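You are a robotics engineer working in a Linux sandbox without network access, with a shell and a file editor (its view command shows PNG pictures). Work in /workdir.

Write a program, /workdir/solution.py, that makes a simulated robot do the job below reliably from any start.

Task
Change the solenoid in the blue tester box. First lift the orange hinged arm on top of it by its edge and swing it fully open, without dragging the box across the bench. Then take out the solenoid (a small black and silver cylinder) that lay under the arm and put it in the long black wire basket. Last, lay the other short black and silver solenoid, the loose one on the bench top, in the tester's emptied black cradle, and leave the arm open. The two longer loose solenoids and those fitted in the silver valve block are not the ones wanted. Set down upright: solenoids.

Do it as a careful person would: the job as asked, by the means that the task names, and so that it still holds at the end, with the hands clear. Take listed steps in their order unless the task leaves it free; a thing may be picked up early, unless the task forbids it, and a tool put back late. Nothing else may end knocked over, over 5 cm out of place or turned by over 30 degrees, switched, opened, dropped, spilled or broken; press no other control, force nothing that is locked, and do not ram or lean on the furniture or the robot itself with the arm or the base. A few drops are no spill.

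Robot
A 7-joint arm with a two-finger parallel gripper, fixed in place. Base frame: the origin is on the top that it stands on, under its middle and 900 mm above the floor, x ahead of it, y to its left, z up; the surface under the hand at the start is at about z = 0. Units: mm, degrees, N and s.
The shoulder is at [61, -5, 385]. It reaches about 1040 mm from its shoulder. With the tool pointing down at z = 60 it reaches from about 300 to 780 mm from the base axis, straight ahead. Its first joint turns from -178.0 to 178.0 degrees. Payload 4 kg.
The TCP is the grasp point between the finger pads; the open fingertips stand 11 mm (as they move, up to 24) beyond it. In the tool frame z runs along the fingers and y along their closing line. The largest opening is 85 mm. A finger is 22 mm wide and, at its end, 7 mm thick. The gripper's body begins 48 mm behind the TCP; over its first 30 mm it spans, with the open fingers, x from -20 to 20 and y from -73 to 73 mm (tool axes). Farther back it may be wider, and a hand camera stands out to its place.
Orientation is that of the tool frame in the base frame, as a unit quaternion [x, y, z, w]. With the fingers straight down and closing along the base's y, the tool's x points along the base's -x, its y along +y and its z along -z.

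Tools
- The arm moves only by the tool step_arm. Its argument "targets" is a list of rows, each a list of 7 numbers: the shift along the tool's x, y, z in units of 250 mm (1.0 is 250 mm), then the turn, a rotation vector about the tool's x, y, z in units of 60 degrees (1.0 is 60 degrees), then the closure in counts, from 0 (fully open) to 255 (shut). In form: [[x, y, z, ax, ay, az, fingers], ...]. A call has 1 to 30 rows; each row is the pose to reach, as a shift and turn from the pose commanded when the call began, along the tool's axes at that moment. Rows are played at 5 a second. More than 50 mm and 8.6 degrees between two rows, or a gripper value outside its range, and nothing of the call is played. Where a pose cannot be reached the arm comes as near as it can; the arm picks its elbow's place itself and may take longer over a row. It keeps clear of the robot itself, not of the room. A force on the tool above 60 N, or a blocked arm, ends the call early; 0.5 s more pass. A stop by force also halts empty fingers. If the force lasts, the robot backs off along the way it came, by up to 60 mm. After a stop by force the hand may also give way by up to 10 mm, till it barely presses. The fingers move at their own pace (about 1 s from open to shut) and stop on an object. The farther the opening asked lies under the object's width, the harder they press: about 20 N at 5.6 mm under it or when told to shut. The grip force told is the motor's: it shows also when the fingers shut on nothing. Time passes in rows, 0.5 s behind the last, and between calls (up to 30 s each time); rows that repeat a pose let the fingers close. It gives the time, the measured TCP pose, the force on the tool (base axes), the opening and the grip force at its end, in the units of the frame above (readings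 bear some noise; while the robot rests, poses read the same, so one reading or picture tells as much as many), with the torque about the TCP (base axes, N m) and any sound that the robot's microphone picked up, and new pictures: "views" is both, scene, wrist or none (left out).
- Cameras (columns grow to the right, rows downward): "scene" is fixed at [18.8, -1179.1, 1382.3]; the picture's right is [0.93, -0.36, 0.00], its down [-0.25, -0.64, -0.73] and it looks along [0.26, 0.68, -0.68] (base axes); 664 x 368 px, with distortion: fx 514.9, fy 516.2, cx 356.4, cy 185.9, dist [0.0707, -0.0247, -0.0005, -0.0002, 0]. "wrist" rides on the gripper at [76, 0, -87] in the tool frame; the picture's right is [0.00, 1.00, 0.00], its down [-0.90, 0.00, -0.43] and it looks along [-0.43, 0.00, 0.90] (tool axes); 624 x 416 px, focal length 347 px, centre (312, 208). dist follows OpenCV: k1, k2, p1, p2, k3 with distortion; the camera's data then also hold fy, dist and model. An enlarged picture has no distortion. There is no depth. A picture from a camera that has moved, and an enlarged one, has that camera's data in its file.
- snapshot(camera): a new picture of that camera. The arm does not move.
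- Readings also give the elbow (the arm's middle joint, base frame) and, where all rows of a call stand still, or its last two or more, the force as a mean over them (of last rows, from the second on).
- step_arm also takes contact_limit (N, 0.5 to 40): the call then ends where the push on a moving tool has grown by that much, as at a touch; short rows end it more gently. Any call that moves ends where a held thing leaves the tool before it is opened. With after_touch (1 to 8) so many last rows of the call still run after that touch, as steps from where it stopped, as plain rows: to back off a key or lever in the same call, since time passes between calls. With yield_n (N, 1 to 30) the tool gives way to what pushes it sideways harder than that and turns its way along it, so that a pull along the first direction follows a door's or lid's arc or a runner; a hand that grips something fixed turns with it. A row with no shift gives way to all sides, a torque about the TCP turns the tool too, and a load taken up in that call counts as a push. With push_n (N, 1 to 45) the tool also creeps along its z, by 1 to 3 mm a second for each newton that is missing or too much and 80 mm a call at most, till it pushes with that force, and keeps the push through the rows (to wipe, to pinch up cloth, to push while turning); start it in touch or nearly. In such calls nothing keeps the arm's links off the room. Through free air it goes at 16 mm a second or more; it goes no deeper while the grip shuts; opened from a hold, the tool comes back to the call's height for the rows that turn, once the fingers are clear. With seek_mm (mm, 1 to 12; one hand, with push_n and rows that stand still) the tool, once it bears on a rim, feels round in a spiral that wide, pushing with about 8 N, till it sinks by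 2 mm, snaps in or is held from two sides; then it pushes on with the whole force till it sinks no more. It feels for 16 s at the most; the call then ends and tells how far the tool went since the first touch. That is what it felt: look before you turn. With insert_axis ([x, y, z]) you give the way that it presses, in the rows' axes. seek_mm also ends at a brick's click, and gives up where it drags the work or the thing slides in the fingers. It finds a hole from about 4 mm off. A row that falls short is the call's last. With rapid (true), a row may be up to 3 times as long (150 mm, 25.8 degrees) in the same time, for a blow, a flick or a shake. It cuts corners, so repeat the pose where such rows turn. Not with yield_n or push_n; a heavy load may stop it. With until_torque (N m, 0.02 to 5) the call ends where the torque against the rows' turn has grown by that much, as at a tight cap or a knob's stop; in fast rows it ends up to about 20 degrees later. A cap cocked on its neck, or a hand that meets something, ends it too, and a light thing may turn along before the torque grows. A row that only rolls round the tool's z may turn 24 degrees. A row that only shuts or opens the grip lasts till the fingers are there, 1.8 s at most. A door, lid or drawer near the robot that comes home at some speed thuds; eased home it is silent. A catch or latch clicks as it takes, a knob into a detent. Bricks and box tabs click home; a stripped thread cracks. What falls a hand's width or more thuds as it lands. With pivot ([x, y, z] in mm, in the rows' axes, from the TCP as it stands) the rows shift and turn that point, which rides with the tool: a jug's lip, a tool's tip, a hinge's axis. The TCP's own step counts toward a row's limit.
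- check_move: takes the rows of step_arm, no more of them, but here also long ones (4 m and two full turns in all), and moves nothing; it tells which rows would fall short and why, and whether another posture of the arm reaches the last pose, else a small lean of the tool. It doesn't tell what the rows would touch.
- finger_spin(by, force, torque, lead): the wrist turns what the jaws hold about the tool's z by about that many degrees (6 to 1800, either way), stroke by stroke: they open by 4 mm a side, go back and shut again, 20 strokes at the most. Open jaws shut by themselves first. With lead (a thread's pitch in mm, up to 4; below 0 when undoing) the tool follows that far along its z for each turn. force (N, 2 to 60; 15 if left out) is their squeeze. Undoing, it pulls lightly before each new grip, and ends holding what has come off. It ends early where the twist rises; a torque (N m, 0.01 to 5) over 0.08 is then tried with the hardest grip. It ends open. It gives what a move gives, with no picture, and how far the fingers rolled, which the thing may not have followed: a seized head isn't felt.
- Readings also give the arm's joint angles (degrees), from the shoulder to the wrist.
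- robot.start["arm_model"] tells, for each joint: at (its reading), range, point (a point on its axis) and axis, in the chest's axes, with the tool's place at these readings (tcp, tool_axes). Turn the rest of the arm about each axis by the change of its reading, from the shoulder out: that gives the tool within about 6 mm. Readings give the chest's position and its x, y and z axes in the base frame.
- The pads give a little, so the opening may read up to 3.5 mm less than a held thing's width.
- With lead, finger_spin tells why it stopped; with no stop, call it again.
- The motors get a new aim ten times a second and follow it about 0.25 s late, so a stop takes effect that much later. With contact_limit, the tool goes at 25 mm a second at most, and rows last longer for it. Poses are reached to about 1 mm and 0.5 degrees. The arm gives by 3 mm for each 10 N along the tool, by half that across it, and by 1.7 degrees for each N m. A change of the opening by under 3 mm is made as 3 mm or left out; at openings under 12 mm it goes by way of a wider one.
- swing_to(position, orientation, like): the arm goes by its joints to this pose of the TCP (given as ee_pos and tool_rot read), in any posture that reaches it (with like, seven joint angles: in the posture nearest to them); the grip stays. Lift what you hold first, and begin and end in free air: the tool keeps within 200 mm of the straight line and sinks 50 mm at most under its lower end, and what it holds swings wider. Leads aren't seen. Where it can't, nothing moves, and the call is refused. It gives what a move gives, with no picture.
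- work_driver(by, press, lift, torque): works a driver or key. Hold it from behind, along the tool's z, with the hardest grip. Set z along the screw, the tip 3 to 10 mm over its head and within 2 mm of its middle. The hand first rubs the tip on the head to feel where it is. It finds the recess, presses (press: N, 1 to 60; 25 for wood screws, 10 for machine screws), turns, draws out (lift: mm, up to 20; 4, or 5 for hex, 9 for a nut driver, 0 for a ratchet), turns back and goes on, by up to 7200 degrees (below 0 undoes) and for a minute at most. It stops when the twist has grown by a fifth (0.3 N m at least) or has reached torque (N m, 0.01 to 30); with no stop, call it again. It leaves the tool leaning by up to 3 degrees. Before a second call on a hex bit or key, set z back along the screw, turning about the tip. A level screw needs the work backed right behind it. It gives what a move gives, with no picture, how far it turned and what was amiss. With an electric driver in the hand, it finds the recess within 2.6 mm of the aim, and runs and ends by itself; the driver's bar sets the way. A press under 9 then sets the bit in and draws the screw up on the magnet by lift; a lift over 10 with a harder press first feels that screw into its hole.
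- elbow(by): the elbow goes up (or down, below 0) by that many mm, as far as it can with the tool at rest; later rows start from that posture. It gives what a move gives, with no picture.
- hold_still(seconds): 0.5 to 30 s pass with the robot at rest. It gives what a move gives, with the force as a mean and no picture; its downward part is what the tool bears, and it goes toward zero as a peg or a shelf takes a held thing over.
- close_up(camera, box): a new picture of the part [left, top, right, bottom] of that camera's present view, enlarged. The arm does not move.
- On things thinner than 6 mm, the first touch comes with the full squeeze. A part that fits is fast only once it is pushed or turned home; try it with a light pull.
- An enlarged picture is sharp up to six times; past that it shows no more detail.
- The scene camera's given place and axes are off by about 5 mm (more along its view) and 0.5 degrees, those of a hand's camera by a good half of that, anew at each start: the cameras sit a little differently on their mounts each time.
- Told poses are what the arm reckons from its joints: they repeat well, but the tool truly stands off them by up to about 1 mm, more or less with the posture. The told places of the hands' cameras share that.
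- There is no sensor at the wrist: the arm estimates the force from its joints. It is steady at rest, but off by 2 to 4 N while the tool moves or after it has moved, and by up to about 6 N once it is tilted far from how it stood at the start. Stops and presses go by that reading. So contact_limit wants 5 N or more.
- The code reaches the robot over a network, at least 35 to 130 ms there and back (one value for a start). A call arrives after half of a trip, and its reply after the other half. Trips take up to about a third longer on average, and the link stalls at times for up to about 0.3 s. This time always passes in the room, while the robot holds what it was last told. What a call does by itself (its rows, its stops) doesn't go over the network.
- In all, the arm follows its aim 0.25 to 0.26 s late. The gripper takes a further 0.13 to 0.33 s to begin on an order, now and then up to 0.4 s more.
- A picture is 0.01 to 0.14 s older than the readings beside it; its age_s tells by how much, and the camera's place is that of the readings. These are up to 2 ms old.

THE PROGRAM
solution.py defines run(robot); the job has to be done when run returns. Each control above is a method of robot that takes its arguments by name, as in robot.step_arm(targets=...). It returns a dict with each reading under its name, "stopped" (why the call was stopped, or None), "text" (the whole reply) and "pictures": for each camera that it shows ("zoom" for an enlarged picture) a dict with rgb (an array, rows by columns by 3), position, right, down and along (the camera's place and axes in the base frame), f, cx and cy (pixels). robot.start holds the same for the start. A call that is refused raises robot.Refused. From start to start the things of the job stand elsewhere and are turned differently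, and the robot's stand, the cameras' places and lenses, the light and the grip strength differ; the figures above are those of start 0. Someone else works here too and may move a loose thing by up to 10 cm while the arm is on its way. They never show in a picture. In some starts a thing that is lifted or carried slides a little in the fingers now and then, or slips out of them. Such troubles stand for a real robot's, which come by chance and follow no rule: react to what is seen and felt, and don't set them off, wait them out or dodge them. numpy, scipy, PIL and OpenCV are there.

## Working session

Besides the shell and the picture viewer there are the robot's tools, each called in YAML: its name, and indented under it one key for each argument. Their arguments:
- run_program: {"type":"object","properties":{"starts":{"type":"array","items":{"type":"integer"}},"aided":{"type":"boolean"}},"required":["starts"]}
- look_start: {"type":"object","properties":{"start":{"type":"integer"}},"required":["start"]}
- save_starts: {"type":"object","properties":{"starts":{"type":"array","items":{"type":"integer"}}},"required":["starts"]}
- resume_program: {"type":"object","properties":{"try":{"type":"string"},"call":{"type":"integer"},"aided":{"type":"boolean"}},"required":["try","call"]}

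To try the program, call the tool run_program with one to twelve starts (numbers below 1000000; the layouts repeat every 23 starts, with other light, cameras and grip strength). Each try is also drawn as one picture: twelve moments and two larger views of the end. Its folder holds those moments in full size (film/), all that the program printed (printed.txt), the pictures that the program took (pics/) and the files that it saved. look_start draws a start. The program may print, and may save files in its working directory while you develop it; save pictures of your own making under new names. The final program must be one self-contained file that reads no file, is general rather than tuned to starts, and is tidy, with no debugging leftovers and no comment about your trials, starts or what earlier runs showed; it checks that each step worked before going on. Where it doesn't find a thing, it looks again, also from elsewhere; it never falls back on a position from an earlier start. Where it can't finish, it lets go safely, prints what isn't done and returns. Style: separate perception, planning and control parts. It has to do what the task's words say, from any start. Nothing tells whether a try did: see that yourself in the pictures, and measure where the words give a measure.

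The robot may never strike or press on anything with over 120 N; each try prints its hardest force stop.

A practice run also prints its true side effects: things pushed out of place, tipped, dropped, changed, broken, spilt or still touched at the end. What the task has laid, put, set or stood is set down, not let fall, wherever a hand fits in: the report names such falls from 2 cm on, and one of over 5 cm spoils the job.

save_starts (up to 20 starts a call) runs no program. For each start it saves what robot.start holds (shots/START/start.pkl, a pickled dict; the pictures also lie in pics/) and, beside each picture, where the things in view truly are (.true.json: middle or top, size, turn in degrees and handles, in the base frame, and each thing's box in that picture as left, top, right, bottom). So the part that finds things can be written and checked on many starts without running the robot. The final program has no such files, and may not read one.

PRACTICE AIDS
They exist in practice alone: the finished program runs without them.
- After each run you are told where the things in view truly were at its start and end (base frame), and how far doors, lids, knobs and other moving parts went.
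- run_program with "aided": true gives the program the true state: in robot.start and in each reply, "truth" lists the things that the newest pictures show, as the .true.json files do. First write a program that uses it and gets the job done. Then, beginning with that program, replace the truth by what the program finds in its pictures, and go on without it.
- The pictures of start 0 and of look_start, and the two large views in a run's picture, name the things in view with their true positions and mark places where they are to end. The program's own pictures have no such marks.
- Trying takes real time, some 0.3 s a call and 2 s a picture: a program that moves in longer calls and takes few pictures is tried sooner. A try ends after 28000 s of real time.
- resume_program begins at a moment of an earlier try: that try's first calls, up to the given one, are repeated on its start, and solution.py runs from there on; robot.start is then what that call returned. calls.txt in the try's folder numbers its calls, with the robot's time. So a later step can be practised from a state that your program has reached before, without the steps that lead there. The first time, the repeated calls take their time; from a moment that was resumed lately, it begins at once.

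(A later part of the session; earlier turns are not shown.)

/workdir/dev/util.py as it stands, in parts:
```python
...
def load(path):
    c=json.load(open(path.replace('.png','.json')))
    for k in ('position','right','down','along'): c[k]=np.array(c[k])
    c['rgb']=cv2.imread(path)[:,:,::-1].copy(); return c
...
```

```bash
cd /workdir/dev; cat p6_control.py p7_job.py; cat dbg.py
```

```text
# ======================================================================================
# Control
# ======================================================================================

class Setback(Exception):
    """A step did not work, and may be tried again."""


class Dropped(Setback):
    """The held solenoid has left the fingers."""


class Blocked(Setback):
    """The hand met something on its way."""


class FellShort(Setback):
    """The arm did not get to a pose, with nothing in its way."""


class Failure(Exception):
    """The job cannot be finished."""


class Arm:
    """Moves the robot and takes its pictures."""
    ROWS_PER_CALL, TOUCH = 20, 7.0

    def __init__(self, robot):
        self.robot, self.reading = robot, robot.start
        self.kinematics = Kinematics(robot.start)
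        self.first_tool, self.first_view = self.tool, View(robot.start["pictures"]["wrist"])
        self.mount = self.tool.inverse() * self.first_view.camera
        self.camera_error = np.zeros(6)
        self.closure, self.held_width = 0, None

    @property
    def tool(self):
        return Pose(np.array(self.reading["ee_pos"], float), Rotation.from_quat(self.reading["tool_rot"]).as_matrix())

    @property
    def opening(self):
        return self.reading["grip_width"]

    # ---- moves ----

    def play(self, poses, **options):
        """One call of rows, given as poses in the base frame. Returns why it stopped, if it did."""
        here = self.tool
        rows = [[*(here.to_local(pose.p) / 250).tolist(),
                 *(Rotation.from_matrix(here.R.T @ pose.R).as_rotvec(degrees=True) / 60).tolist(), self.closure]
                for pose in poses + poses[-1:]]
        try:
            self.reading = self.robot.step_arm(targets=rows, views="none", **options)
        except self.robot.Refused as refusal:
            raise FellShort(f"a move was refused ({refusal})") from refusal
        if self.reading["stopped"]: DEBUG('stop', self.reading["stopped"][:60], self.tool.p, self.reading["force"])
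        self.check_hold()
        return self.reading["stopped"]

    def check_hold(self):
        if self.held_width is not None and ("left the tool" in (self.reading["stopped"] or "")
                                            or self.opening < self.held_width - 5):
            self.held_width = None
            raise Dropped("the solenoid slipped out of the fingers")

    def is_at(self, pose, mm, degrees):
        return is_near(self.tool, pose, mm, degrees)

    def move(self, waypoints, mm=35.0):
        """Through the waypoints to the last of them."""
        poses = in_steps(self.tool, waypoints, mm, 7.5)
        for first in range(0, len(poses), self.ROWS_PER_CALL):
            part = poses[first:first + self.ROWS_PER_CALL]
            stopped = self.play(part)
            if not stopped and not self.is_at(part[-1], 6, 3) and self.is_at(part[-1], 30, 10):
                DEBUG('lag', self.tool.p, part[-1].p, self.reading["joint angles"], self.reading["force"])
                stopped = self.play(in_steps(self.tool, part[-1:], 10, 3))
            if stopped:
                raise Blocked("the hand met something")
            if not self.is_at(part[-1], 9, 4):
                DEBUG('short', self.tool.p, part[-1].p, self.reading["joint angles"], self.reading["force"])
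                raise FellShort("the arm could not get there")

    def feel(self, waypoints, limit=TOUCH):
        """Slowly through the waypoints, stopping at a touch. Returns the way left to the last of them."""
        poses = in_steps(self.tool, waypoints, 5.0, 3.0)
        for first in range(0, len(poses), self.ROWS_PER_CALL):
            if self.play(poses[first:first + self.ROWS_PER_CALL], contact_limit=limit):
                break
        return float(np.linalg.norm(self.tool.p - waypoints[-1].p))

    def settle(self, goal):
        """Take out what a long move has left of its error."""
        if not self.is_at(goal, 1.0, 0.5):
            self.move([goal])

    def swing(self, goal):
        """By the joints into the planning posture, in free air."""
        joints = self.kinematics.joints(goal)
        if joints is None:
            raise FellShort("a pose is out of reach")
        try:
            self.reading = self.robot.swing_to(position=goal.p.tolist(), like=joints.tolist(),
                                               orientation=Rotation.from_matrix(goal.R).as_quat().tolist())
        except self.robot.Refused as refusal:
            raise FellShort(f"a swing was refused ({refusal})") from refusal
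        self.check_hold()
        if self.reading["stopped"]:
            raise Blocked("the hand met something")

    def travel(self, goal):
        """To a pose, by way of the travel height unless it is close by."""
        if self.is_at(goal, 1.0, 0.5):
            return
        if self.is_at(goal.at_height(self.tool.p[2]), 25, 20):
            self.move([goal])
        else:
            try:
                self.move(self.kinematics.route(self.tool, goal))
            except FellShort:
                self.rise(TRAVEL_HEIGHT + 50)
                self.swing(self.kinematics.raised(goal, TRAVEL_HEIGHT + 50))
                self.move([goal])
        self.settle(goal)

    def rise(self, z, mm=25.0):
        self.move([self.kinematics.raised(self.tool, z)], mm)

    # ---- fingers ----

    def set_opening(self, opening):
        self.held_width, self.closure = None, Hand.counts(opening)
        for _ in range(3):
            if abs(self.opening - opening) > 2.5:
                self.play([self.tool] * 3)

    def grip(self, width):
        """Close on something of this width, and check that it is there."""
        self.closure = Hand.counts(width - 10)
        self.play([self.tool] * 7)
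        DEBUG('grip', self.opening, self.reading["grasp_force"])
        if not width - 4 < self.opening < width + 2.5:
            raise Setback(f"the fingers closed to {self.opening:.0f} mm instead of {width:.0f}")
        self.held_width = self.opening

    # ---- pictures ----

    def as_view(self, camera, picture):
        if camera == "scene":
            return View(picture)
        return View(picture, self.camera_error, [self.tool.to_world(corners(box)) for box in Hand.fingers(self.opening)])

    def look(self, camera):
        return self.as_view(camera, self.robot.snapshot(camera=camera)["pictures"][camera])

    def close_up(self, camera, point, radius):
        """An enlarged view that shows `radius` mm round a point."""
        view = View(self.robot.start["pictures"][camera])
        if camera == "wrist":
            point = self.first_tool.to_world(self.tool.to_local(point))
        half = np.clip(radius * view.pixels_per_mm(point) / view.size[1], 1 / 12, 1 / 2) * view.size
        middle = np.clip(view.project(point), half, view.size - half)
        box = np.round([*(middle - half), *(middle + half)]).astype(int).tolist()
        return self.as_view(camera, self.robot.close_up(camera=camera, box=box)["pictures"]["zoom"])


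# ======================================================================================
# The job
# ======================================================================================

class Finder:
    """Takes the cameras to where things can be seen, and keeps the workplace up to date."""

    def __init__(self, arm, place):
        self.arm, self.place = arm, place

    def wide_views(self):
        """The fixed camera's view, then both cameras' from a row of high poses."""
        yield self.arm.look("scene")
        for pose in self.place.survey_poses():
            self.arm.travel(pose)
            yield self.arm.look("wrist")
            yield self.arm.look("scene")

    # ---- the tester ----

    def measure_tester(self):
        plate_middle = Tester.arm_points([0, Tester.ARM_LENGTH / 2, Tester.ARM_HALF_THICKNESS], 0)
        for view in self.wide_views():
            rough = find_tester(view)
            if rough is None:
                continue
            self.arm.swing(self.place.overview(rough.to_world(plate_middle)))
            rough = find_tester(self.arm.look("wrist")) or rough
            point, pictures = rough.to_world(plate_middle), []
            for pose in self.place.calibration_poses(point):
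                self.arm.move([pose])
                pictures.append(self.arm.close_up("wrist", point, 70).picture)
            tester, error, misfit = calibrate_on_tester(pictures, rough)
            DEBUG('tester', tester.p[:2], tester.yaw, error, misfit)
            if misfit < 0.6:
                self.place.tester, self.arm.camera_error = tester, error
                return
        raise Failure("the tester was not found")

    def follow_tester(self):
        """Look at the tester from above, follow it if it has been shifted, and return its arm's opening angle."""
        tester = self.place.tester
        for pose in (self.place.view_of(tester.p, self.arm.mount), self.place.overview(tester.p)):
            self.arm.travel(pose)
            view = self.arm.look("wrist")
            seen = refit_tester(view, tester)
            if seen is not None and not is_near(seen, tester, 2, 1.5):
                tester = seen
            angle, overlap = arm_angle(view, tester)
            DEBUG('arm', angle, overlap)
            if overlap > 0.55:
                self.place.tester = tester
                return angle
        raise Failure("the tester is no longer to be seen")

    def arm_is_at(self, angle):
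        """From beside the orange arm: is it where it was seen from above?"""
        seen, overlap = arm_angle(self.arm.look("wrist"), self.place.tester)
        DEBUG('arm beside', seen, overlap)
        return abs(seen - angle) < 10 and overlap > 0.6

    def cradle_is_in_place(self):
        seen = refit_tester(self.arm.look("wrist"), self.place.tester)
        return seen is not None and is_near(seen, self.place.tester, 3, 2)

    # ---- the basket ----

    def measure_basket(self):
        known, near = [self.place.basket] if self.place.basket else [], self.place.tester.p
        for guess in itertools.chain(known, (guess for view in self.wide_views() for guess in guess_baskets(view, near))):
            for _ in range(2):
                pose = self.place.view_of_basket(self.place.near_end_first(guess), self.arm.mount)
                if pose is None:
                    break
                self.arm.travel(pose)
                view = self.arm.look("wrist")
                basket = next(filter(None, (fit_basket(view, each) for each in [guess] + guess_baskets(view, guess.p))), None)
                if basket is None:
                    break
                if np.linalg.norm(basket.p - guess.p) < 50:
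                    self.place.basket = self.place.near_end_first(basket)
                    return
                guess = basket
        raise Failure("the wire basket was not found")

    def basket_is_in_place(self):
        """From just above the basket: is it where it was measured? Takes up what error there is."""
        seen = refit_basket(self.arm.look("wrist"), self.place.basket, self.arm.tool.p)
        self.place.basket = seen or self.place.basket
        return seen is not None

    # ---- the solenoids ----

    def matcher_at(self, point, radius):
        return SolenoidMatcher(self.arm.close_up("wrist", point, radius), point)

    def search(self, camera, kind, point, radius):
        """A likely sighting within `radius` of a point, from where the camera stands; None if there is none."""
        view = self.arm.close_up(camera, self.place.resting(point), radius + 38)
        seen = search_solenoid(view, kind, self.place.resting(disc(point, radius, 3)))
        if seen: DEBUG('fit', camera, kind.name[:3], radius, seen.pose.p, seen.pose.yaw, pitch_of(seen.pose), roll_of(seen.pose), seen.score)
        if seen is None or seen.score < Sighting.LIKELY:
            return None
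        if self.place.in_basket(seen.pose.p):
            return seen if kind is OLD else None
        return None if seen.is_the_other_kind() else seen

    def best_places(self, camera, kind, points, radius):
        """Where close-ups round these points show something like this solenoid, best first."""
        found = []
        for seen in filter(None, (self.search(camera, kind, point, radius) for point in points)):
            found.append(seen)
            if seen.score > Sighting.SURE + 3:
                break
        return [seen.pose.p for seen in best_of(found, 2)]

    def likely_places(self, kind, hint):
        """Places worth a close look: first at and round the hint, if there is one, then all over the bench."""
        if hint is not None:
            yield hint
            for pose, middle, radius in self.place.search_views(hint, self.arm.mount):
                self.arm.travel(pose)
                view = self.arm.look("wrist")
                tiles = [tile for tile in disc(middle, radius, 70) if shows_black(view, self.place.resting(disc(tile, 60, 3)))]
                yield from self.best_places("wrist", kind, tiles, 50)
        for view in self.wide_views():
            yield from self.best_places("wrist" if view.hand else "scene", kind, small_things(view, Solenoid.RADIUS), 24)

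    def inspect(self, kind, point):
        """A sure sighting near a point, from above and, unless it is plainly upright, from both sides; or None."""
        above = self.place.view_of(point, self.arm.mount)
        if above is None or not self.place.arm.reaches(above):
            return None
        self.arm.travel(above)
        seen = self.search("wrist", kind, point, 35)
        if seen is None or seen.plainly_upright:
            return seen
        if self.place.in_basket(seen.pose.p) and tilt_of(seen.pose) < 12:
            return seen
        matchers = []
        for pose in self.place.side_views(seen.pose):
            self.arm.travel(pose)
            matchers.append(self.matcher_at(seen.pose.to_world(kind.middle), 50))
        if matchers:
            seen = seen.triangulated(matchers)
            DEBUG('sides', len(matchers), seen.pose.p, seen.pose.yaw, pitch_of(seen.pose), roll_of(seen.pose), seen.score)
        return seen if seen.score > Sighting.LIKELY else None

    def locate(self, kind, hint):
        for point in self.likely_places(kind, hint):
            seen = self.inspect(kind, point)
            if seen is not None:
                return seen
        raise Failure(f"the {kind.name} was not found")

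    def confirm(self, seen):
        """The sighting made more exact by a look from just above, if the solenoid is still there."""
        matcher = self.matcher_at(seen.pose.to_world(seen.kind.middle), 45)
        now = replace(seen, matchers=(matcher,)).refined(0.9).refined(0.4)
        DEBUG('confirm', now.pose.p, now.pose.yaw, pitch_of(now.pose), roll_of(now.pose), now.score)
        if now.score < Sighting.LIKELY - 4 or not is_near(now.pose, seen.pose, 8, 25):
            raise Setback(f"the {seen.kind.name} is no longer where it was")
        now = replace(now, matchers=(*seen.matchers, matcher)).refined(0.6).refined(0.4)
        DEBUG('  joint', now.pose.p, now.pose.yaw, pitch_of(now.pose), roll_of(now.pose), now.score)
        return now

    def in_hand(self, kind, held):
        """The solenoid's pose in the tool frame: `held` itself unless the hand camera shows that it has slid."""
        expected = self.arm.tool * held
        seen = Sighting(kind, expected, 0.0, (self.matcher_at(expected.to_world(kind.middle), 40),))
        seen = seen.refined(0.9, (1, 2.5, 3, 3, 5, 8)).refined(0.4)
        rolled = seen.roll_fitted()
        DEBUG('in hand', expected.to_local(seen.pose.p), Rotation.from_matrix(expected.R.T @ seen.pose.R).as_rotvec(degrees=True), seen.score, 'rolled', angle_between(rolled.pose.R, expected.R), rolled.score)
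        seen = rolled if rolled.score > seen.score + 3 else seen
        if seen.score < Sighting.SURE or is_near(seen.pose, expected, 3, 9):
            return held
        return self.arm.tool.inverse() * seen.pose


class Job:
    ATTEMPTS, UPRIGHT = 16, 14.0

    def __init__(self, robot):
        self.arm = Arm(robot)
        self.place = Workplace(self.arm.kinematics)
        self.finder = Finder(self.arm, self.place)
        self.last_seen = {OLD: None, NEW: None}
        self.grasp, self.missed = None, []
        self.basket_in_doubt, self.basket_surveys = True, 0
        self.shortcomings = []
        self.steps = [("open the orange arm", self.open_tester),
                      ("put the old solenoid in the basket", self.remove_old),
                      ("lay the new solenoid in the cradle", self.fit_new),
                      ("leave the orange arm open", self.open_tester)]

    def run(self):
        try:
            while self.steps:
                self.persist(self.steps[0][1])
                self.steps.pop(0)
        except Failure as failure:
            print(f"Stopped, because {failure}.")
        finally:
            self.withdraw()
        left = self.shortcomings + [name for name, _ in self.steps]
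        print(f"Not done: {'; '.join(left)}." if left else
              "Done: the old solenoid is in the basket, the new one in the cradle, and the orange arm is open.")

    def persist(self, step):
        """Repeat a step, which looks and then acts, until its look finds the work done."""
        trouble = "a step had no effect"
        for _ in range(self.ATTEMPTS):
            try:
                self.put_back()
                if step():
                    return
            except Setback as setback:
                trouble = str(setback)
                print(f"Trying again: {trouble}.")
                DEBUG('SETBACK', trouble)
        raise Failure(trouble)

    # ---- the steps: each returns True once it sees that its work is done ----

    def open_tester(self):
        if self.place.tester is None:
            self.finder.measure_tester()
        angle = self.finder.follow_tester()
        if angle > Tester.ARM_OPEN - 8:
            return True
        angle = angle if angle > 10 else 0.0
        path = self.place.plan_opening(angle)
        if path is None:
            raise Failure("the orange arm is out of reach")
        self.arm.set_opening(Fork.OPENING)
        self.arm.travel(path[0].moved(UP * 40))
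        try:
            if not self.finder.arm_is_at(angle):
                raise Setback("the orange arm is no longer where it was")
            self.arm.move(path[:1], 20)
            if self.arm.feel(path[1:2]) > 4:
                self.arm.move(path[:1], 10)
                raise Blocked("the fingers did not get round the orange arm's edge")
            self.arm.move(path[2:], 5.5)
        finally:
            self.arm.rise(self.arm.tool.p[2] + 70)
            self.arm.set_opening(Hand.WIDEST)
        return False

    def remove_old(self):
        if self.basket_in_doubt:
            self.finder.measure_basket()
            self.basket_in_doubt, self.basket_surveys = False, self.basket_surveys + 1
        seen = self.look_for(OLD)
        upright = tilt_of(seen.pose) < self.UPRIGHT
        if upright and self.place.in_cradle(OLD, seen.pose):
            grasp = self.place.plan_grasp_for_basket(OLD, seen.pose)
            if grasp is None:
                raise Failure("the basket is out of reach")
            self.pick(seen, grasp)
            self.set_in_basket(OLD)
            return False
        if self.place.in_basket(seen.pose.p):
            if upright:
                return True
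            if len(self.missed) > 1 or self.place.plan_grasp_for_cradle(OLD, seen.pose, self.missed) is None:
                self.shortcomings.append("stand the old solenoid upright in the basket, where the hand cannot take it")
                return True
        self.bring_to_cradle(seen)
        return False

    def fit_new(self):
        seen = self.look_for(NEW)
        if tilt_of(seen.pose) < self.UPRIGHT and self.place.in_cradle(NEW, seen.pose):
            return True
        self.bring_to_cradle(seen)
        return False

    # ---- handling a solenoid ----

    def look_for(self, kind):
        self.arm.rise(TRAVEL_HEIGHT)
        self.arm.set_opening(Hand.WIDEST)
        hint = self.last_seen[kind]
        seen = self.finder.locate(kind, self.place.tester.p if hint is None and kind is OLD else hint)
        self.last_seen[kind] = seen.pose.p
        return seen

    @contextlib.contextmanager
    def carrying(self, kind):
        """Note where the solenoid leaves the hand, whether it is let go or slips."""
        try:
            yield
        finally:
            if self.arm.held_width is None:
                self.last_seen[kind] = (self.arm.tool * self.grasp.held).p

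    def pick(self, seen, grasp):
        """Take hold, after a last look from just above, and lift."""
        self.arm.set_opening(grasp.grip.opening)
        self.arm.travel(grasp.tool.moved(UP * Workplace.ABOVE_GRASP))
        self.grasp = grasp.following(seen.pose, self.finder.confirm(seen).pose)
        above = self.grasp.tool.moved(UP * Workplace.ABOVE_GRASP)
        try:
            self.arm.move([above], 20)
            if self.arm.feel([self.grasp.tool]) > 3:
                raise Blocked(f"the fingers met something beside the {seen.kind.name}")
            self.arm.grip(grasp.grip.width)
        except Setback:
            self.missed.append(self.grasp.tool)
            self.let_go(above)
            raise
        self.missed = []
        with self.carrying(seen.kind):
            self.arm.move([above], 12)

    def let_go(self, way_out):
        self.arm.set_opening(self.grasp.grip.opening)
        self.arm.move([way_out], 15)

    def bring_to_cradle(self, seen):
        """Lay the solenoid in the cradle, as nearly upright as one hold allows."""
        kind, grasp = seen.kind, self.place.plan_grasp_for_cradle(seen.kind, seen.pose, self.missed)
        if grasp is None:
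            raise Failure(f"the {kind.name} lies where the hand cannot take it")
        self.pick(seen, grasp)
        with self.carrying(kind):
            self.arm.travel(self.laying_pose().moved(UP * 90))
            if not self.finder.cradle_is_in_place():
                self.finder.follow_tester()
            self.grasp = replace(self.grasp, held=self.finder.in_hand(kind, self.grasp.held))
            tool = self.laying_pose()
            self.arm.travel(tool.moved(UP * Workplace.ABOVE_GRASP))
            self.arm.move([tool.moved(UP * 22)], 20)
            short = self.arm.feel([tool.moved(-UP)])
            DEBUG('cradle short', short, roll_of(tool * self.grasp.held), self.arm.reading["force"])
            if short > (8 if abs(roll_of(tool * self.grasp.held)) < 50 else 15):
                self.arm.move([tool.moved(UP * Workplace.ABOVE_GRASP)], 15)
                raise Blocked(f"the {kind.name} met something above the cradle")
            self.arm.set_opening(self.grasp.grip.opening)
        self.let_go(tool.moved(UP * Workplace.ABOVE_GRASP))

    def laying_pose(self):
        tool = self.place.plan_laying(self.grasp.grip, self.grasp.held)[1]
        if tool is None:
            raise Setback("there is no way into the cradle with this hold")
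        return tool

    def set_in_basket(self, kind):
        with self.carrying(kind):
            for offset in (0, 2.5, -2.5):
                plan = self.go_over_basket(kind).moved(self.place.basket.R[:, 1] * offset)
                try:
                    self.arm.move(plan.path[:1], 15)
                    short = self.arm.feel(plan.path[1:])
                    DEBUG('basket short', short, plan.gap, self.arm.reading["force"])
                    if short < 3 or plan.gap + short < 15:
                        self.arm.set_opening(self.grasp.grip.opening)
                        return
                finally:
                    self.arm.move([self.arm.tool] + [pose for pose in plan.path[1::-1] if pose.p[2] > self.arm.tool.p[2]], 15)
        raise Blocked("the hand found no way down into the basket")

    def go_over_basket(self, kind):
        """Bring the held solenoid just above the rim; returns the way down, fitted to what is seen there."""
        for _ in range(3):
            grasp, planned_for = self.grasp, self.place.basket
            self.arm.travel(grasp.set_down.path[0])
            if not self.finder.basket_is_in_place() and self.basket_surveys < 3:
                self.basket_in_doubt = True
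                raise Setback("the basket is no longer where it was")
            held, shift = self.finder.in_hand(kind, grasp.held), self.place.basket.p - planned_for.p
            if held is grasp.held and np.linalg.norm(shift) < 4:
                self.grasp = replace(grasp, set_down=grasp.set_down.moved(shift))
                return self.grasp.set_down
            plan = self.place.plan_set_down(kind, grasp.grip, held)
            if plan is None or abs(roll_of(plan.path[-1] * held)) > 9 or plan.gap > grasp.set_down.gap + 6:
                raise Setback(f"the {kind.name} cannot be set down upright with this hold")
            self.grasp = replace(grasp, held=held, set_down=plan)
        raise Setback("the basket or the hold looks different each time")

    # ---- leaving things safe ----

    def put_back(self):
        """Set a solenoid that is still held down where it was taken."""
        if self.arm.held_width is not None:
            above = self.grasp.tool.moved(UP * Workplace.ABOVE_GRASP)
            self.arm.travel(above)
            self.arm.feel([self.grasp.tool])
            self.let_go(above)

    def withdraw(self):
        with contextlib.suppress(Setback):
            self.put_back()
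        with contextlib.suppress(Setback):
            self.arm.rise(TRAVEL_HEIGHT + 50)


def run(robot):
    Job(robot).run()


import pickle as _pk, time as _tm
_L=[]; _T={}
def _f(a):
    if isinstance(a,(float,np.floating)): return f'{a:.2f}' if abs(a)<10 else f'{a:.1f}'
    if isinstance(a,(np.ndarray,list)): return '['+' '.join(f'{x:.1f}' for x in np.ravel(a))+']'
    return str(a)
def DEBUG(*a):
    s=' '.join(_f(x) for x in a); _L.append(dict(msg=s)); open('debug.txt','a').write(s+'\n')
class _Spy:
    def __init__(s,r): s._r=r; s.start=r.start; s.Refused=r.Refused; s.n=0; s.keep('start',{},r.start)
    def keep(s,name,kw,o):
        _L.append(dict(name=name,n=s.n,kw=kw,o={k:v for k,v in o.items() if k!='pictures'},pics={k:{kk:(cv2.imencode('.png',vv)[1] if kk=='rgb' else vv) for kk,vv in p.items()} for k,p in (o.get('pictures') or {}).items()}))
        for t in o.get('truth') or []:
            if t['name'] in('spare solenoid','lock-up solenoid'):
                c=np.array(t['centre']); old=_T.get(t['name'])
                if old is None or np.linalg.norm(old[0]-c)>1.5 or abs(old[1]-t['tilt'])>2: DEBUG('   truth',t['name'][:5],c,t['yaw'],'tilt',t['tilt'],t['foot_top_z']); _T[t['name']]=(c,t['tilt'])
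    def __getattr__(s,name):
        def f(**kw):
            o=getattr(s._r,name)(**kw); s.n+=1
            if name in('snapshot','close_up'): DEBUG(f'  #{s.n} t={o.get("time_s")}',name,kw['camera'])
            s.keep(name,kw,o); return o
        return f
_run=run
def run(robot):
    try: _run(_Spy(robot))
    finally: _pk.dump(_L,open('log.pkl','wb'))
```

```bash
cd /workdir; ls; ls tries 2>/dev/null | tail -20; cat dev/lg.py; for s in 7; do cat tries/015_start$s/debug.txt | cut -c1-170; done
```

```text
b_21.png
b_22.png
b_6.png
b_8.png
dev
m.png
m2.png
m_scene0.png
m_scene1.png
m_scene2.png
m_scene3.png
m_wrist0.png
m_wrist1.png
m_wrist2.png
m_wrist3.png
pics
runs
shots
solution.py
start0
summ.py
summ2.py
import pickle,sys,glob,warnings,time,json
warnings.simplefilter('ignore')
DEBUG=lambda *a: None
exec(''.join(open('/workdir/dev/'+f).read() for f in ('p0_head.py','p1_view.py','p2_tester.py','p3_basket.py','p4_sol.py','p5_plan.py')))
np.set_printoptions(suppress=True,linewidth=200,precision=1)
class Log:
    def __init__(s,run):
        s.name=run; s.L=pickle.load(open(f'/workdir/runs/{run}/log.pkl','rb')); s.err=np.zeros(6); s.calls={}; s.msgs={}; T={}; last=0
        for l in s.L:
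            if 'msg' in l:
                m=l['msg']; s.msgs.setdefault(last,[]).append(m)
                if m.startswith('tester ['):
                    p=m.replace('[',' ').replace(']',' ').split(); s.tester=Pose.flat(*map(float,p[1:4])); s.err=np.array(list(map(float,p[4:10])))
            else:
                T={**T,**{t['name']:t for t in l['o'].get('truth') or []}}; l['T']=T; s.calls[l['n']]=l; last=l['n']
    def tool(s,n): o=s.calls[n]['o']; return Pose(np.array(o['ee_pos']),Rotation.from_quat(o['tool_rot']).as_matrix())
    def view(s,n):
        l=s.calls[n]; p=dict(list(l['pics'].values())[0]); p['rgb']=cv2.imdecode(p['rgb'],1)
        if l['kw'].get('camera')!='wrist': return View(p)
        k=max(k for k in s.calls if k<=n and 'ee_pos' in s.calls[k]['o'])
        return View(p,s.err,[s.tool(k).to_world(corners(b)) for b in Hand.fingers(s.calls[k]['o']['grip_width'])])
    def find(s,prefix): return [(n,m) for n,ms in s.msgs.items() for m in ms if m.startswith(prefix)]
def draw(v,pose,kind,txt='',im=None):
    im=np.ascontiguousarray(v.rgb[:,:,::-1]) if im is None else im
    if pose is not None:
      A=np.linspace(0,2*np.pi,25)
      for x,r in ((kind.back,12),(kind.FRONT,12),(kind.tip,5.2)):
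        cv2.polylines(im,[(v.project(pose.to_world(np.c_[A*0+x,r*np.cos(A),r*np.sin(A)]))*16).astype(np.int32)],False,(0,255,0),1,16,4)
      for s in (-1,1): cv2.polylines(im,[(v.project(pose.to_world([[-5,s*4.1-1.6,19.2],[2.7,s*4.1-1.6,19.2],[2.7,s*4.1+1.6,19.2],[-5,s*4.1+1.6,19.2]]))*16).astype(np.int32)],True,(255,0,0),1,16,4)
    cv2.putText(im,txt,(4,22),0,.7,(0,255,255),2); return im
def mont(ims,cols,sc):
    ims=[cv2.resize(i,None,fx=sc,fy=sc,interpolation=cv2.INTER_AREA) for i in ims]
    h=max(i.shape[0] for i in ims); w=max(i.shape[1] for i in ims)
    ims=[cv2.copyMakeBorder(i,0,h-i.shape[0],0,w-i.shape[1],0) for i in ims]
    while len(ims)%cols: ims.append(ims[0]*0)
    cv2.imwrite('/workdir/m.png',np.vstack([np.hstack(ims[i:i+cols]) for i in range(0,len(ims),cols)]))
if __name__=='__main__':
    ims=[]
    for a in sys.argv[3:]:
        run,ns=a.split(':'); L=Log(run)
        for n in ns.split(','): ims.append(draw(L.view(int(n)),None,None,f'{run[9:]} #{n}'))
    mont(ims,int(sys.argv[1]),float(sys.argv[2]))cat: tries/015_start7/debug.txt: No such file or directory
```

```bash
cd /workdir; ls runs | tail -8; ls runs/015_start7; cat runs/015_start7/debug.txt | cut -c1-170
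```

```text
014_start32
014_start35
014_start38
014_start45
015_start0
015_start10
015_start3
015_start7
calls.txt
debug.txt
film
film.png
log.pkl
pics
printed.txt
solution.py
   truth spare [550.0 86.0 94.0] -45.0 tilt 0 [79.0 110.0]
   truth lock- [173.0 -226.0 16.0] 136.0 tilt 0 [0.0 31.0]
  #1 t=None snapshot scene
  #3 t=None snapshot wrist
  #5 t=None close_up wrist
  #7 t=None close_up wrist
  #9 t=None close_up wrist
tester [543.3 91.3] -45.1 [-2.1 3.1 -6.6 0.2 0.1 -0.0] 0.07
  #12 t=None snapshot wrist
refit [0.0 0.0] -0.30 0.35
arm 3.00 0.95
  #15 t=None snapshot wrist
arm beside 2.00 0.87
  #23 t=None snapshot wrist
refit [-0.2 0.2] 0.00 0.74
arm 107.0 0.88
  #24 t=None snapshot scene
  #27 t=None snapshot wrist
basket fit [875.6 -125.8 0.0] 154.8 0.35 1.01
basket fit [887.5 -100.0 0.0] 154.8 1.29 1.25
  #31 t=None close_up wrist
fit wrist old 35 [551.4 83.0 93.0] -45.8 -2.55 -0.43 50.9
kinds 42.5 51.2
set-down 51.3 [-80.0 -21.2 -2.3 -6.4 -4.7] 0.73 3.76
  #34 t=None close_up wrist
confirm [551.3 83.8 93.6] -44.9 -0.22 -0.02 53.0
  joint [550.6 83.2 95.6] -44.6 0.02 0.19 49.8
grip 51.1 40.2
   truth spare [541.0 97.0 94.0] -44.0 tilt 0 [79.0 110.0]
stop stopped in row 6: the held thing left the tool; the commande [548.8 86.7 158.9] [0.2 -0.6 -2.7]
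SETBACK the solenoid slipped out of the fingers
  #42 t=None close_up wrist
fit wrist old 35 [541.5 94.9 91.8] -44.4 -0.88 -0.24 50.9
kinds 38.8 51.1
set-down 51.3 [-80.0 -21.2 -2.3 -6.4 -4.7] 0.73 3.76
  #46 t=None close_up wrist
confirm [541.4 94.8 92.9] -44.6 -0.73 0.02 53.8
  joint [541.0 94.6 93.8] -44.4 0.16 0.15 53.3
grip 50.7 37.1
   truth spare [539.0 97.0 144.0] -44.0 tilt 0 [129.0 160.0]
   truth spare [788.0 -76.0 175.0] -28.0 tilt 5 [157.0 193.0]
  #52 t=None snapshot wrist
rim -0.50 0.76 0.00 0.62
  #53 t=None close_up wrist
in hand [-0.8 1.6 -2.5] [-0.3 -2.0 -1.3] 46.8 rolled 2.35 47.0
set-down 51.3 [-100.1 -13.9 -0.9 -1.8 -1.5] 0.00 1.69
   truth spare [773.0 -61.0 175.0] -26.0 tilt 3 [158.0 191.0]
  #55 t=None snapshot wrist
rim 0.00 0.74 0.50 0.50
  #56 t=None close_up wrist
in hand [0.5 1.7 -2.7] [0.9 -0.7 -1.4] 42.9 rolled 1.80 43.1
set-down 51.3 [-81.2 -21.6 1.6 -5.9 -5.2] 0.00 2.70
   truth spare [787.0 -76.0 175.0] -24.0 tilt 5 [157.0 193.0]
  #58 t=None snapshot wrist
rim 0.50 0.71 0.00 0.63
  #59 t=None close_up wrist
in hand [0.2 -1.3 2.2] [-1.1 0.6 0.9] 45.0 rolled 1.78 45.9
   truth spare [806.0 -84.0 82.0] -23.0 tilt 5 [64.0 100.0]
   truth spare [806.0 -83.0 26.0] -24.0 tilt 5 [9.0 44.0]
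basket short 0.34 0.00 [0.0 -0.4 -0.7]
   truth spare [805.0 -83.0 19.0] -24.0 tilt 0 [4.0 35.0]
  #69 t=None close_up wrist
fit wrist old 35 [804.2 -85.2 17.2] -23.8 1.29 0.45 47.9
  #71 t=None snapshot scene
  #72 t=None close_up scene
fit scene new 24 [162.8 -233.9 14.2] 137.4 -4.03 -0.01 48.5
kinds 42.1 48.6
  #76 t=None close_up wrist
fit wrist new 35 [169.4 -223.2 12.8] 136.2 -0.84 -0.19 48.7
kinds 38.8 49.1
grasp 13.9 54.5 [11.8 9.3 -55.0]
  #79 t=None close_up wrist
confirm [169.3 -225.6 14.9] 135.6 0.23 -0.68 54.2
  joint [169.8 -223.8 13.0] 136.6 -1.46 -0.48 42.5
grip 54.0 39.4
   truth lock- [171.0 -226.0 66.0] 136.0 tilt 0 [51.0 82.0]
   truth lock- [214.0 -337.0 14.0] -47.0 tilt 60 [-4.0 32.0]
stop stopped in row 5: the held thing left the tool; the commande [168.7 -229.4 223.0] [0.1 -1.4 -1.7]
SETBACK the solenoid slipped out of the fingers
  #88 t=None close_up wrist
fit wrist new 35 [137.9 -172.0 19.2] -25.3 0.32 -177.6 8.57
  #89 t=None snapshot wrist
  #90 t=None close_up wrist
fit wrist new 50 [197.0 -323.6 19.1] 132.8 -1.43 180.0 22.6
  #91 t=None close_up wrist
fit wrist new 50 [131.4 -132.4 17.6] 9.20 10.4 -134.6 15.6
  #92 t=None close_up wrist
fit wrist new 50 [131.5 -132.5 17.3] 13.8 15.8 -132.5 15.0
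  #93 t=None close_up wrist
fit wrist new 50 [197.3 -324.8 12.4] 132.9 4.63 60.0 25.1
  #94 t=None close_up wrist
fit wrist new 50 [197.1 -324.5 12.6] 133.0 7.02 19.9 25.5
  #95 t=None close_up wrist
fit wrist new 50 [133.9 -59.7 19.2] -0.29 19.4 -151.1 18.5
  #97 t=None snapshot wrist
  #98 t=None close_up wrist
fit wrist new 50 [196.4 -324.1 12.5] 132.1 5.33 18.8 24.3
  #99 t=None close_up wrist
fit wrist new 50 [134.4 -121.8 19.8] 5.57 9.79 -173.6 14.8
  #100 t=None close_up wrist
fit wrist new 50 [211.8 -341.4 12.5] -47.8 1.88 -60.1 55.5
kinds 43.5 55.9
  #103 t=None close_up wrist
fit wrist new 35 [212.4 -341.0 12.7] -48.0 1.69 -59.1 55.2
kinds 39.8 55.4
  #105 t=None close_up wrist
  #108 t=None close_up wrist
sides 2 [212.5 -341.3 14.5] -47.8 -0.52 -59.8 53.3
grasp 36.5 54.5 [-20.0 -0.8 90.7]
  #112 t=None close_up wrist
confirm [212.9 -339.5 14.6] -48.4 0.14 -60.0 50.8
  joint [212.5 -341.2 14.3] -47.8 -1.73 -60.5 44.8
grip 54.0 37.3
   truth lock- [214.0 -338.0 64.0] -48.0 tilt 60 [46.0 82.0]
   truth lock- [537.0 30.0 224.0] -46.0 tilt 12 [205.0 243.0]
   truth lock- [546.0 94.0 181.0] -45.0 tilt 6 [164.0 198.0]
  #119 t=None snapshot wrist
refit [-43.1 3.4] -4.50 0.14
   truth lock- [542.0 90.0 221.0] -172.0 tilt 49 [198.0 243.0]
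   truth lock- [541.0 89.0 232.0] 135.0 tilt 41 [212.0 252.0]
  #122 t=None snapshot wrist
refit [-0.2 0.6] 0.00 0.73
arm 106.0 0.43
   truth lock- [509.0 133.0 94.0] 127.0 tilt 30 [75.0 113.0]
stop stopped in row 8: the held thing left the tool; the commande [553.5 93.5 291.0] [-1.0 -2.5 -2.6]
SETBACK the solenoid slipped out of the fingers
  #127 t=None close_up wrist
fit wrist new 35 [528.6 101.8 92.7] 133.8 -1.06 115.1 26.9
kinds 28.3 26.9
  #128 t=None snapshot wrist
  #129 t=None close_up wrist
fit wrist new 50 [524.7 102.7 96.4] 137.0 -7.72 131.8 23.4
  #130 t=None close_up wrist
fit wrist new 50 [504.7 136.5 88.3] 123.7 -1.41 30.9 50.9
kinds 44.5 51.3
  #131 t=None close_up wrist
fit wrist new 35 [504.6 134.7 92.2] 123.0 -0.40 30.0 55.3
kinds 45.6 56.1
  #133 t=None close_up wrist
  #137 t=None close_up wrist
sides 2 [505.0 134.2 93.4] 122.9 -0.06 30.4 50.8
grasp inf None None
```

```bash
cd /workdir; for d in runs/01[2-5]_*; do echo "$d $(grep -m1 '^tester' $d/debug.txt) | $(grep -E '^(  joint|sides)' $d/debug.txt | sed -E 's/.*\[[^ ]+ [^ ]+ ([^ ]+)\].*/\1/' | tr '\n' ' ')"; done; python dev/lg.py 2 1 015_start7:119,122,131,133
```

```text
runs/012_start10  | 
runs/012_start12  | 
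runs/012_start7  | 
runs/013_start0 tester [438.9 198.5] -44.8 [-0.5 2.9 -6.4 0.2 0.3 0.0] 0.14 | 
runs/013_start1 tester [509.7 57.7] -44.5 [-1.5 4.5 -10.1 -0.1 0.3 0.0] 0.13 | 
runs/013_start3 tester [543.7 91.2] -44.9 [1.9 0.7 -9.3 0.0 0.1 0.0] 0.07 | 
runs/014_start24 tester [509.8 56.1] -44.7 [0.4 -0.4 -0.8 0.2 0.2 0.0] 0.08 | 
runs/014_start25 tester [508.3 55.9] -45.0 [-2.1 -0.8 -1.1 -0.1 -0.1 -0.1] 0.10 | 
runs/014_start27 tester [579.3 56.3] -44.7 [-3.0 1.3 0.4 -0.2 0.2 -0.0] 0.18 | 
runs/014_start28 tester [438.1 196.6] -45.0 [0.1 0.2 -6.0 -0.1 0.2 0.0] 0.12 | 
runs/014_start32 tester [543.6 92.6] -45.1 [0.0 1.2 -2.8 -0.5 0.1 0.0] 0.08 | 
runs/014_start35 tester [509.2 56.1] -44.8 [1.8 -0.5 0.1 0.1 0.2 0.0] 0.10 | 
runs/014_start38 tester [509.7 56.7] -44.9 [-3.1 3.7 -9.4 0.2 0.4 0.0] 0.10 | 
runs/014_start45 tester [369.3 449.3] 0.07 [0.7 -1.3 -1.3 -0.2 -0.1 -0.0] 0.09 | 
runs/015_start0 tester [439.0 198.6] -44.8 [-0.5 2.7 -6.4 0.2 0.3 0.0] 0.14 | 95.4 15.0 93.6 93.8 93.4 93.6 93.8 93.8 
runs/015_start10 tester [473.9 91.1] -44.7 [-0.4 0.8 -12.6 -0.2 0.3 0.0] 0.12 | 93.6 93.8 14.3 
runs/015_start3 tester [543.7 91.2] -44.9 [2.0 0.7 -9.3 0.0 0.1 0.0] 0.07 | 92.4 14.1 
runs/015_start7 tester [543.3 91.3] -45.1 [-2.1 3.1 -6.6 0.2 0.1 -0.0] 0.07 | 95.6 93.8 13.0 14.5 14.3 93.4 grep: runs/012_start10/debug.txt: No such file or directory
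grep: runs/012_start10/debug.txt: No such file or directory
grep: runs/012_start12/debug.txt: No such file or directory
grep: runs/012_start12/debug.txt: No such file or directory
grep: runs/012_start7/debug.txt: No such file or directory
grep: runs/012_start7/debug.txt: No such file or directory
```

View /workdir/m.png

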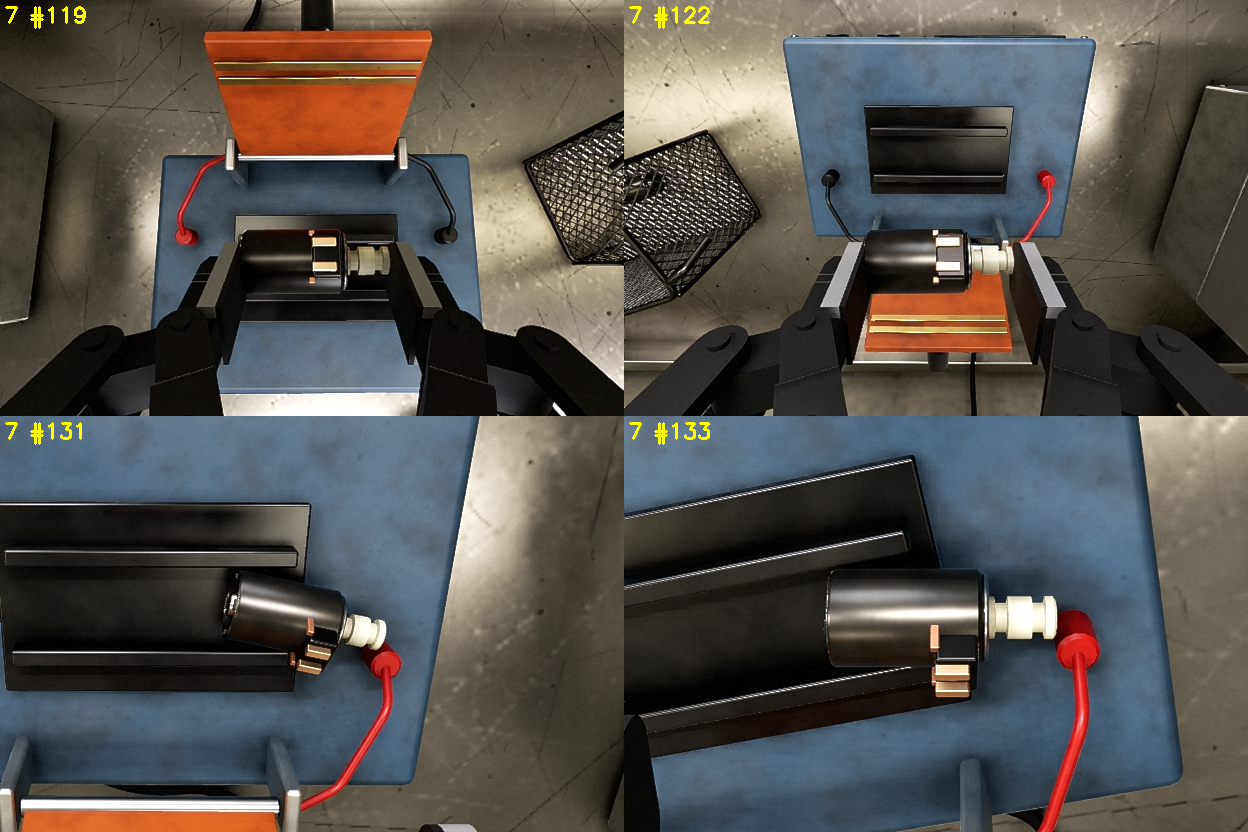

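```bash
cd /workdir; ls shots/7 shots/7/pics; python - <<'E'
import json
for t in json.load(open('/workdir/shots/7/pics/000_scene.true.json')) if isinstance(json.load(open('/workdir/shots/7/pics/000_scene.true.json')),list) else json.load(open('/workdir/shots/7/pics/000_scene.true.json')).values():
    print(str(t)[:1500] if 'ester' in str(t) else '')
E
cat runs/015_start7/printed.txt | head -30
```

```text
shots/7:
pics
start.pkl

shots/7/pics:
000_scene.json
000_scene.png
000_scene.true.json
000_wrist.json
000_wrist.png
000_wrist.true.json

[{'name': 'probe arm', 'centre': [562.0, 109.0, 115.0], 'handles': [[538.0, 86.0, 133.0]], 'moves': 'turns', 'axis': [-0.71, 0.71, 0.0], 'pivot': [590.0, 138.0, 113.0], 'now': 0.1, 'shut_open': [-9.0, 106.0], 'box': [313, 153, 356, 178]}, {'name': 'spare solenoid', 'centre': [550.0, 86.0, 94.0], 'size': [51.0, 24.0, 31.0], 'yaw': -45.0, 'tilt': 0, 'foot_top_z': [79.0, 110.0], 'box': [323, 173, 343, 183]}, {'name': 'mesh basket', 'top': [890.0, -99.0, 5.0], 'size': [340.0, 82.0], 'yaw': -25.0}, {'name': 'lock-up solenoid', 'centre': [173.0, -226.0, 16.0], 'size': [54.0, 24.0, 31.0], 'yaw': 136.0, 'tilt': 0, 'foot_top_z': [0.0, 31.0], 'box': [200, 327, 227, 347]}, {'name': 'tester cradle', 'top': [544.0, 92.0, 79.0], 'size': [96.0, 30.0], 'yaw': -45.0}, {'name': 'solenoid tester', 'centre': [544.0, 92.0, 60.0], 'size': [220.0, 160.0, 119.0], 'yaw': -45.0, 'tilt': 0, 'foot_top_z': [0.0, 119.0], 'box': [281, 151, 379, 229]}, {'name': 'tester on key', 'centre': [516.0, 7.0, 35.0], 'handles': [[514.0, 6.0, 35.0]], 'moves': 'slides', 'axis': [0.71, 0.71, 0.0], 'now': -0.0, 'shut_open': [0.0, 2.0], 'box': [329, 213, 336, 218]}, {'name': 'test key', 'centre': [544.0, -22.0, 35.0], 'handles': [[543.0, -23.0, 35.0]], 'moves': 'slides', 'axis':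 [0.71, 0.71, 0.0], 'now': -0.0, 'shut_open': [0.0, 2.0], 'box': [343, 217, 350, 223]}, {'name': 'solenoid tester plug', 'centre': [723.0, 328.0, 200.0], 'size': [36.0, 40.0, 43.0], 'yaw': -45.0, 'tilt': 90, 'foot_top_z': [180.0, 220.0], 'box': [35
Trying again: the solenoid slipped out of the fingers.
Trying again: the solenoid slipped out of the fingers.
Trying again: the solenoid slipped out of the fingers.
Stopped, because the new solenoid lies where the hand cannot take it.
Not done: lay the new solenoid in the cradle; leave the orange arm open.
```

```bash
cd /workdir; python dev/lg.py 2 1 015_start7:5,7,9,15
```

```text
(no output)
```

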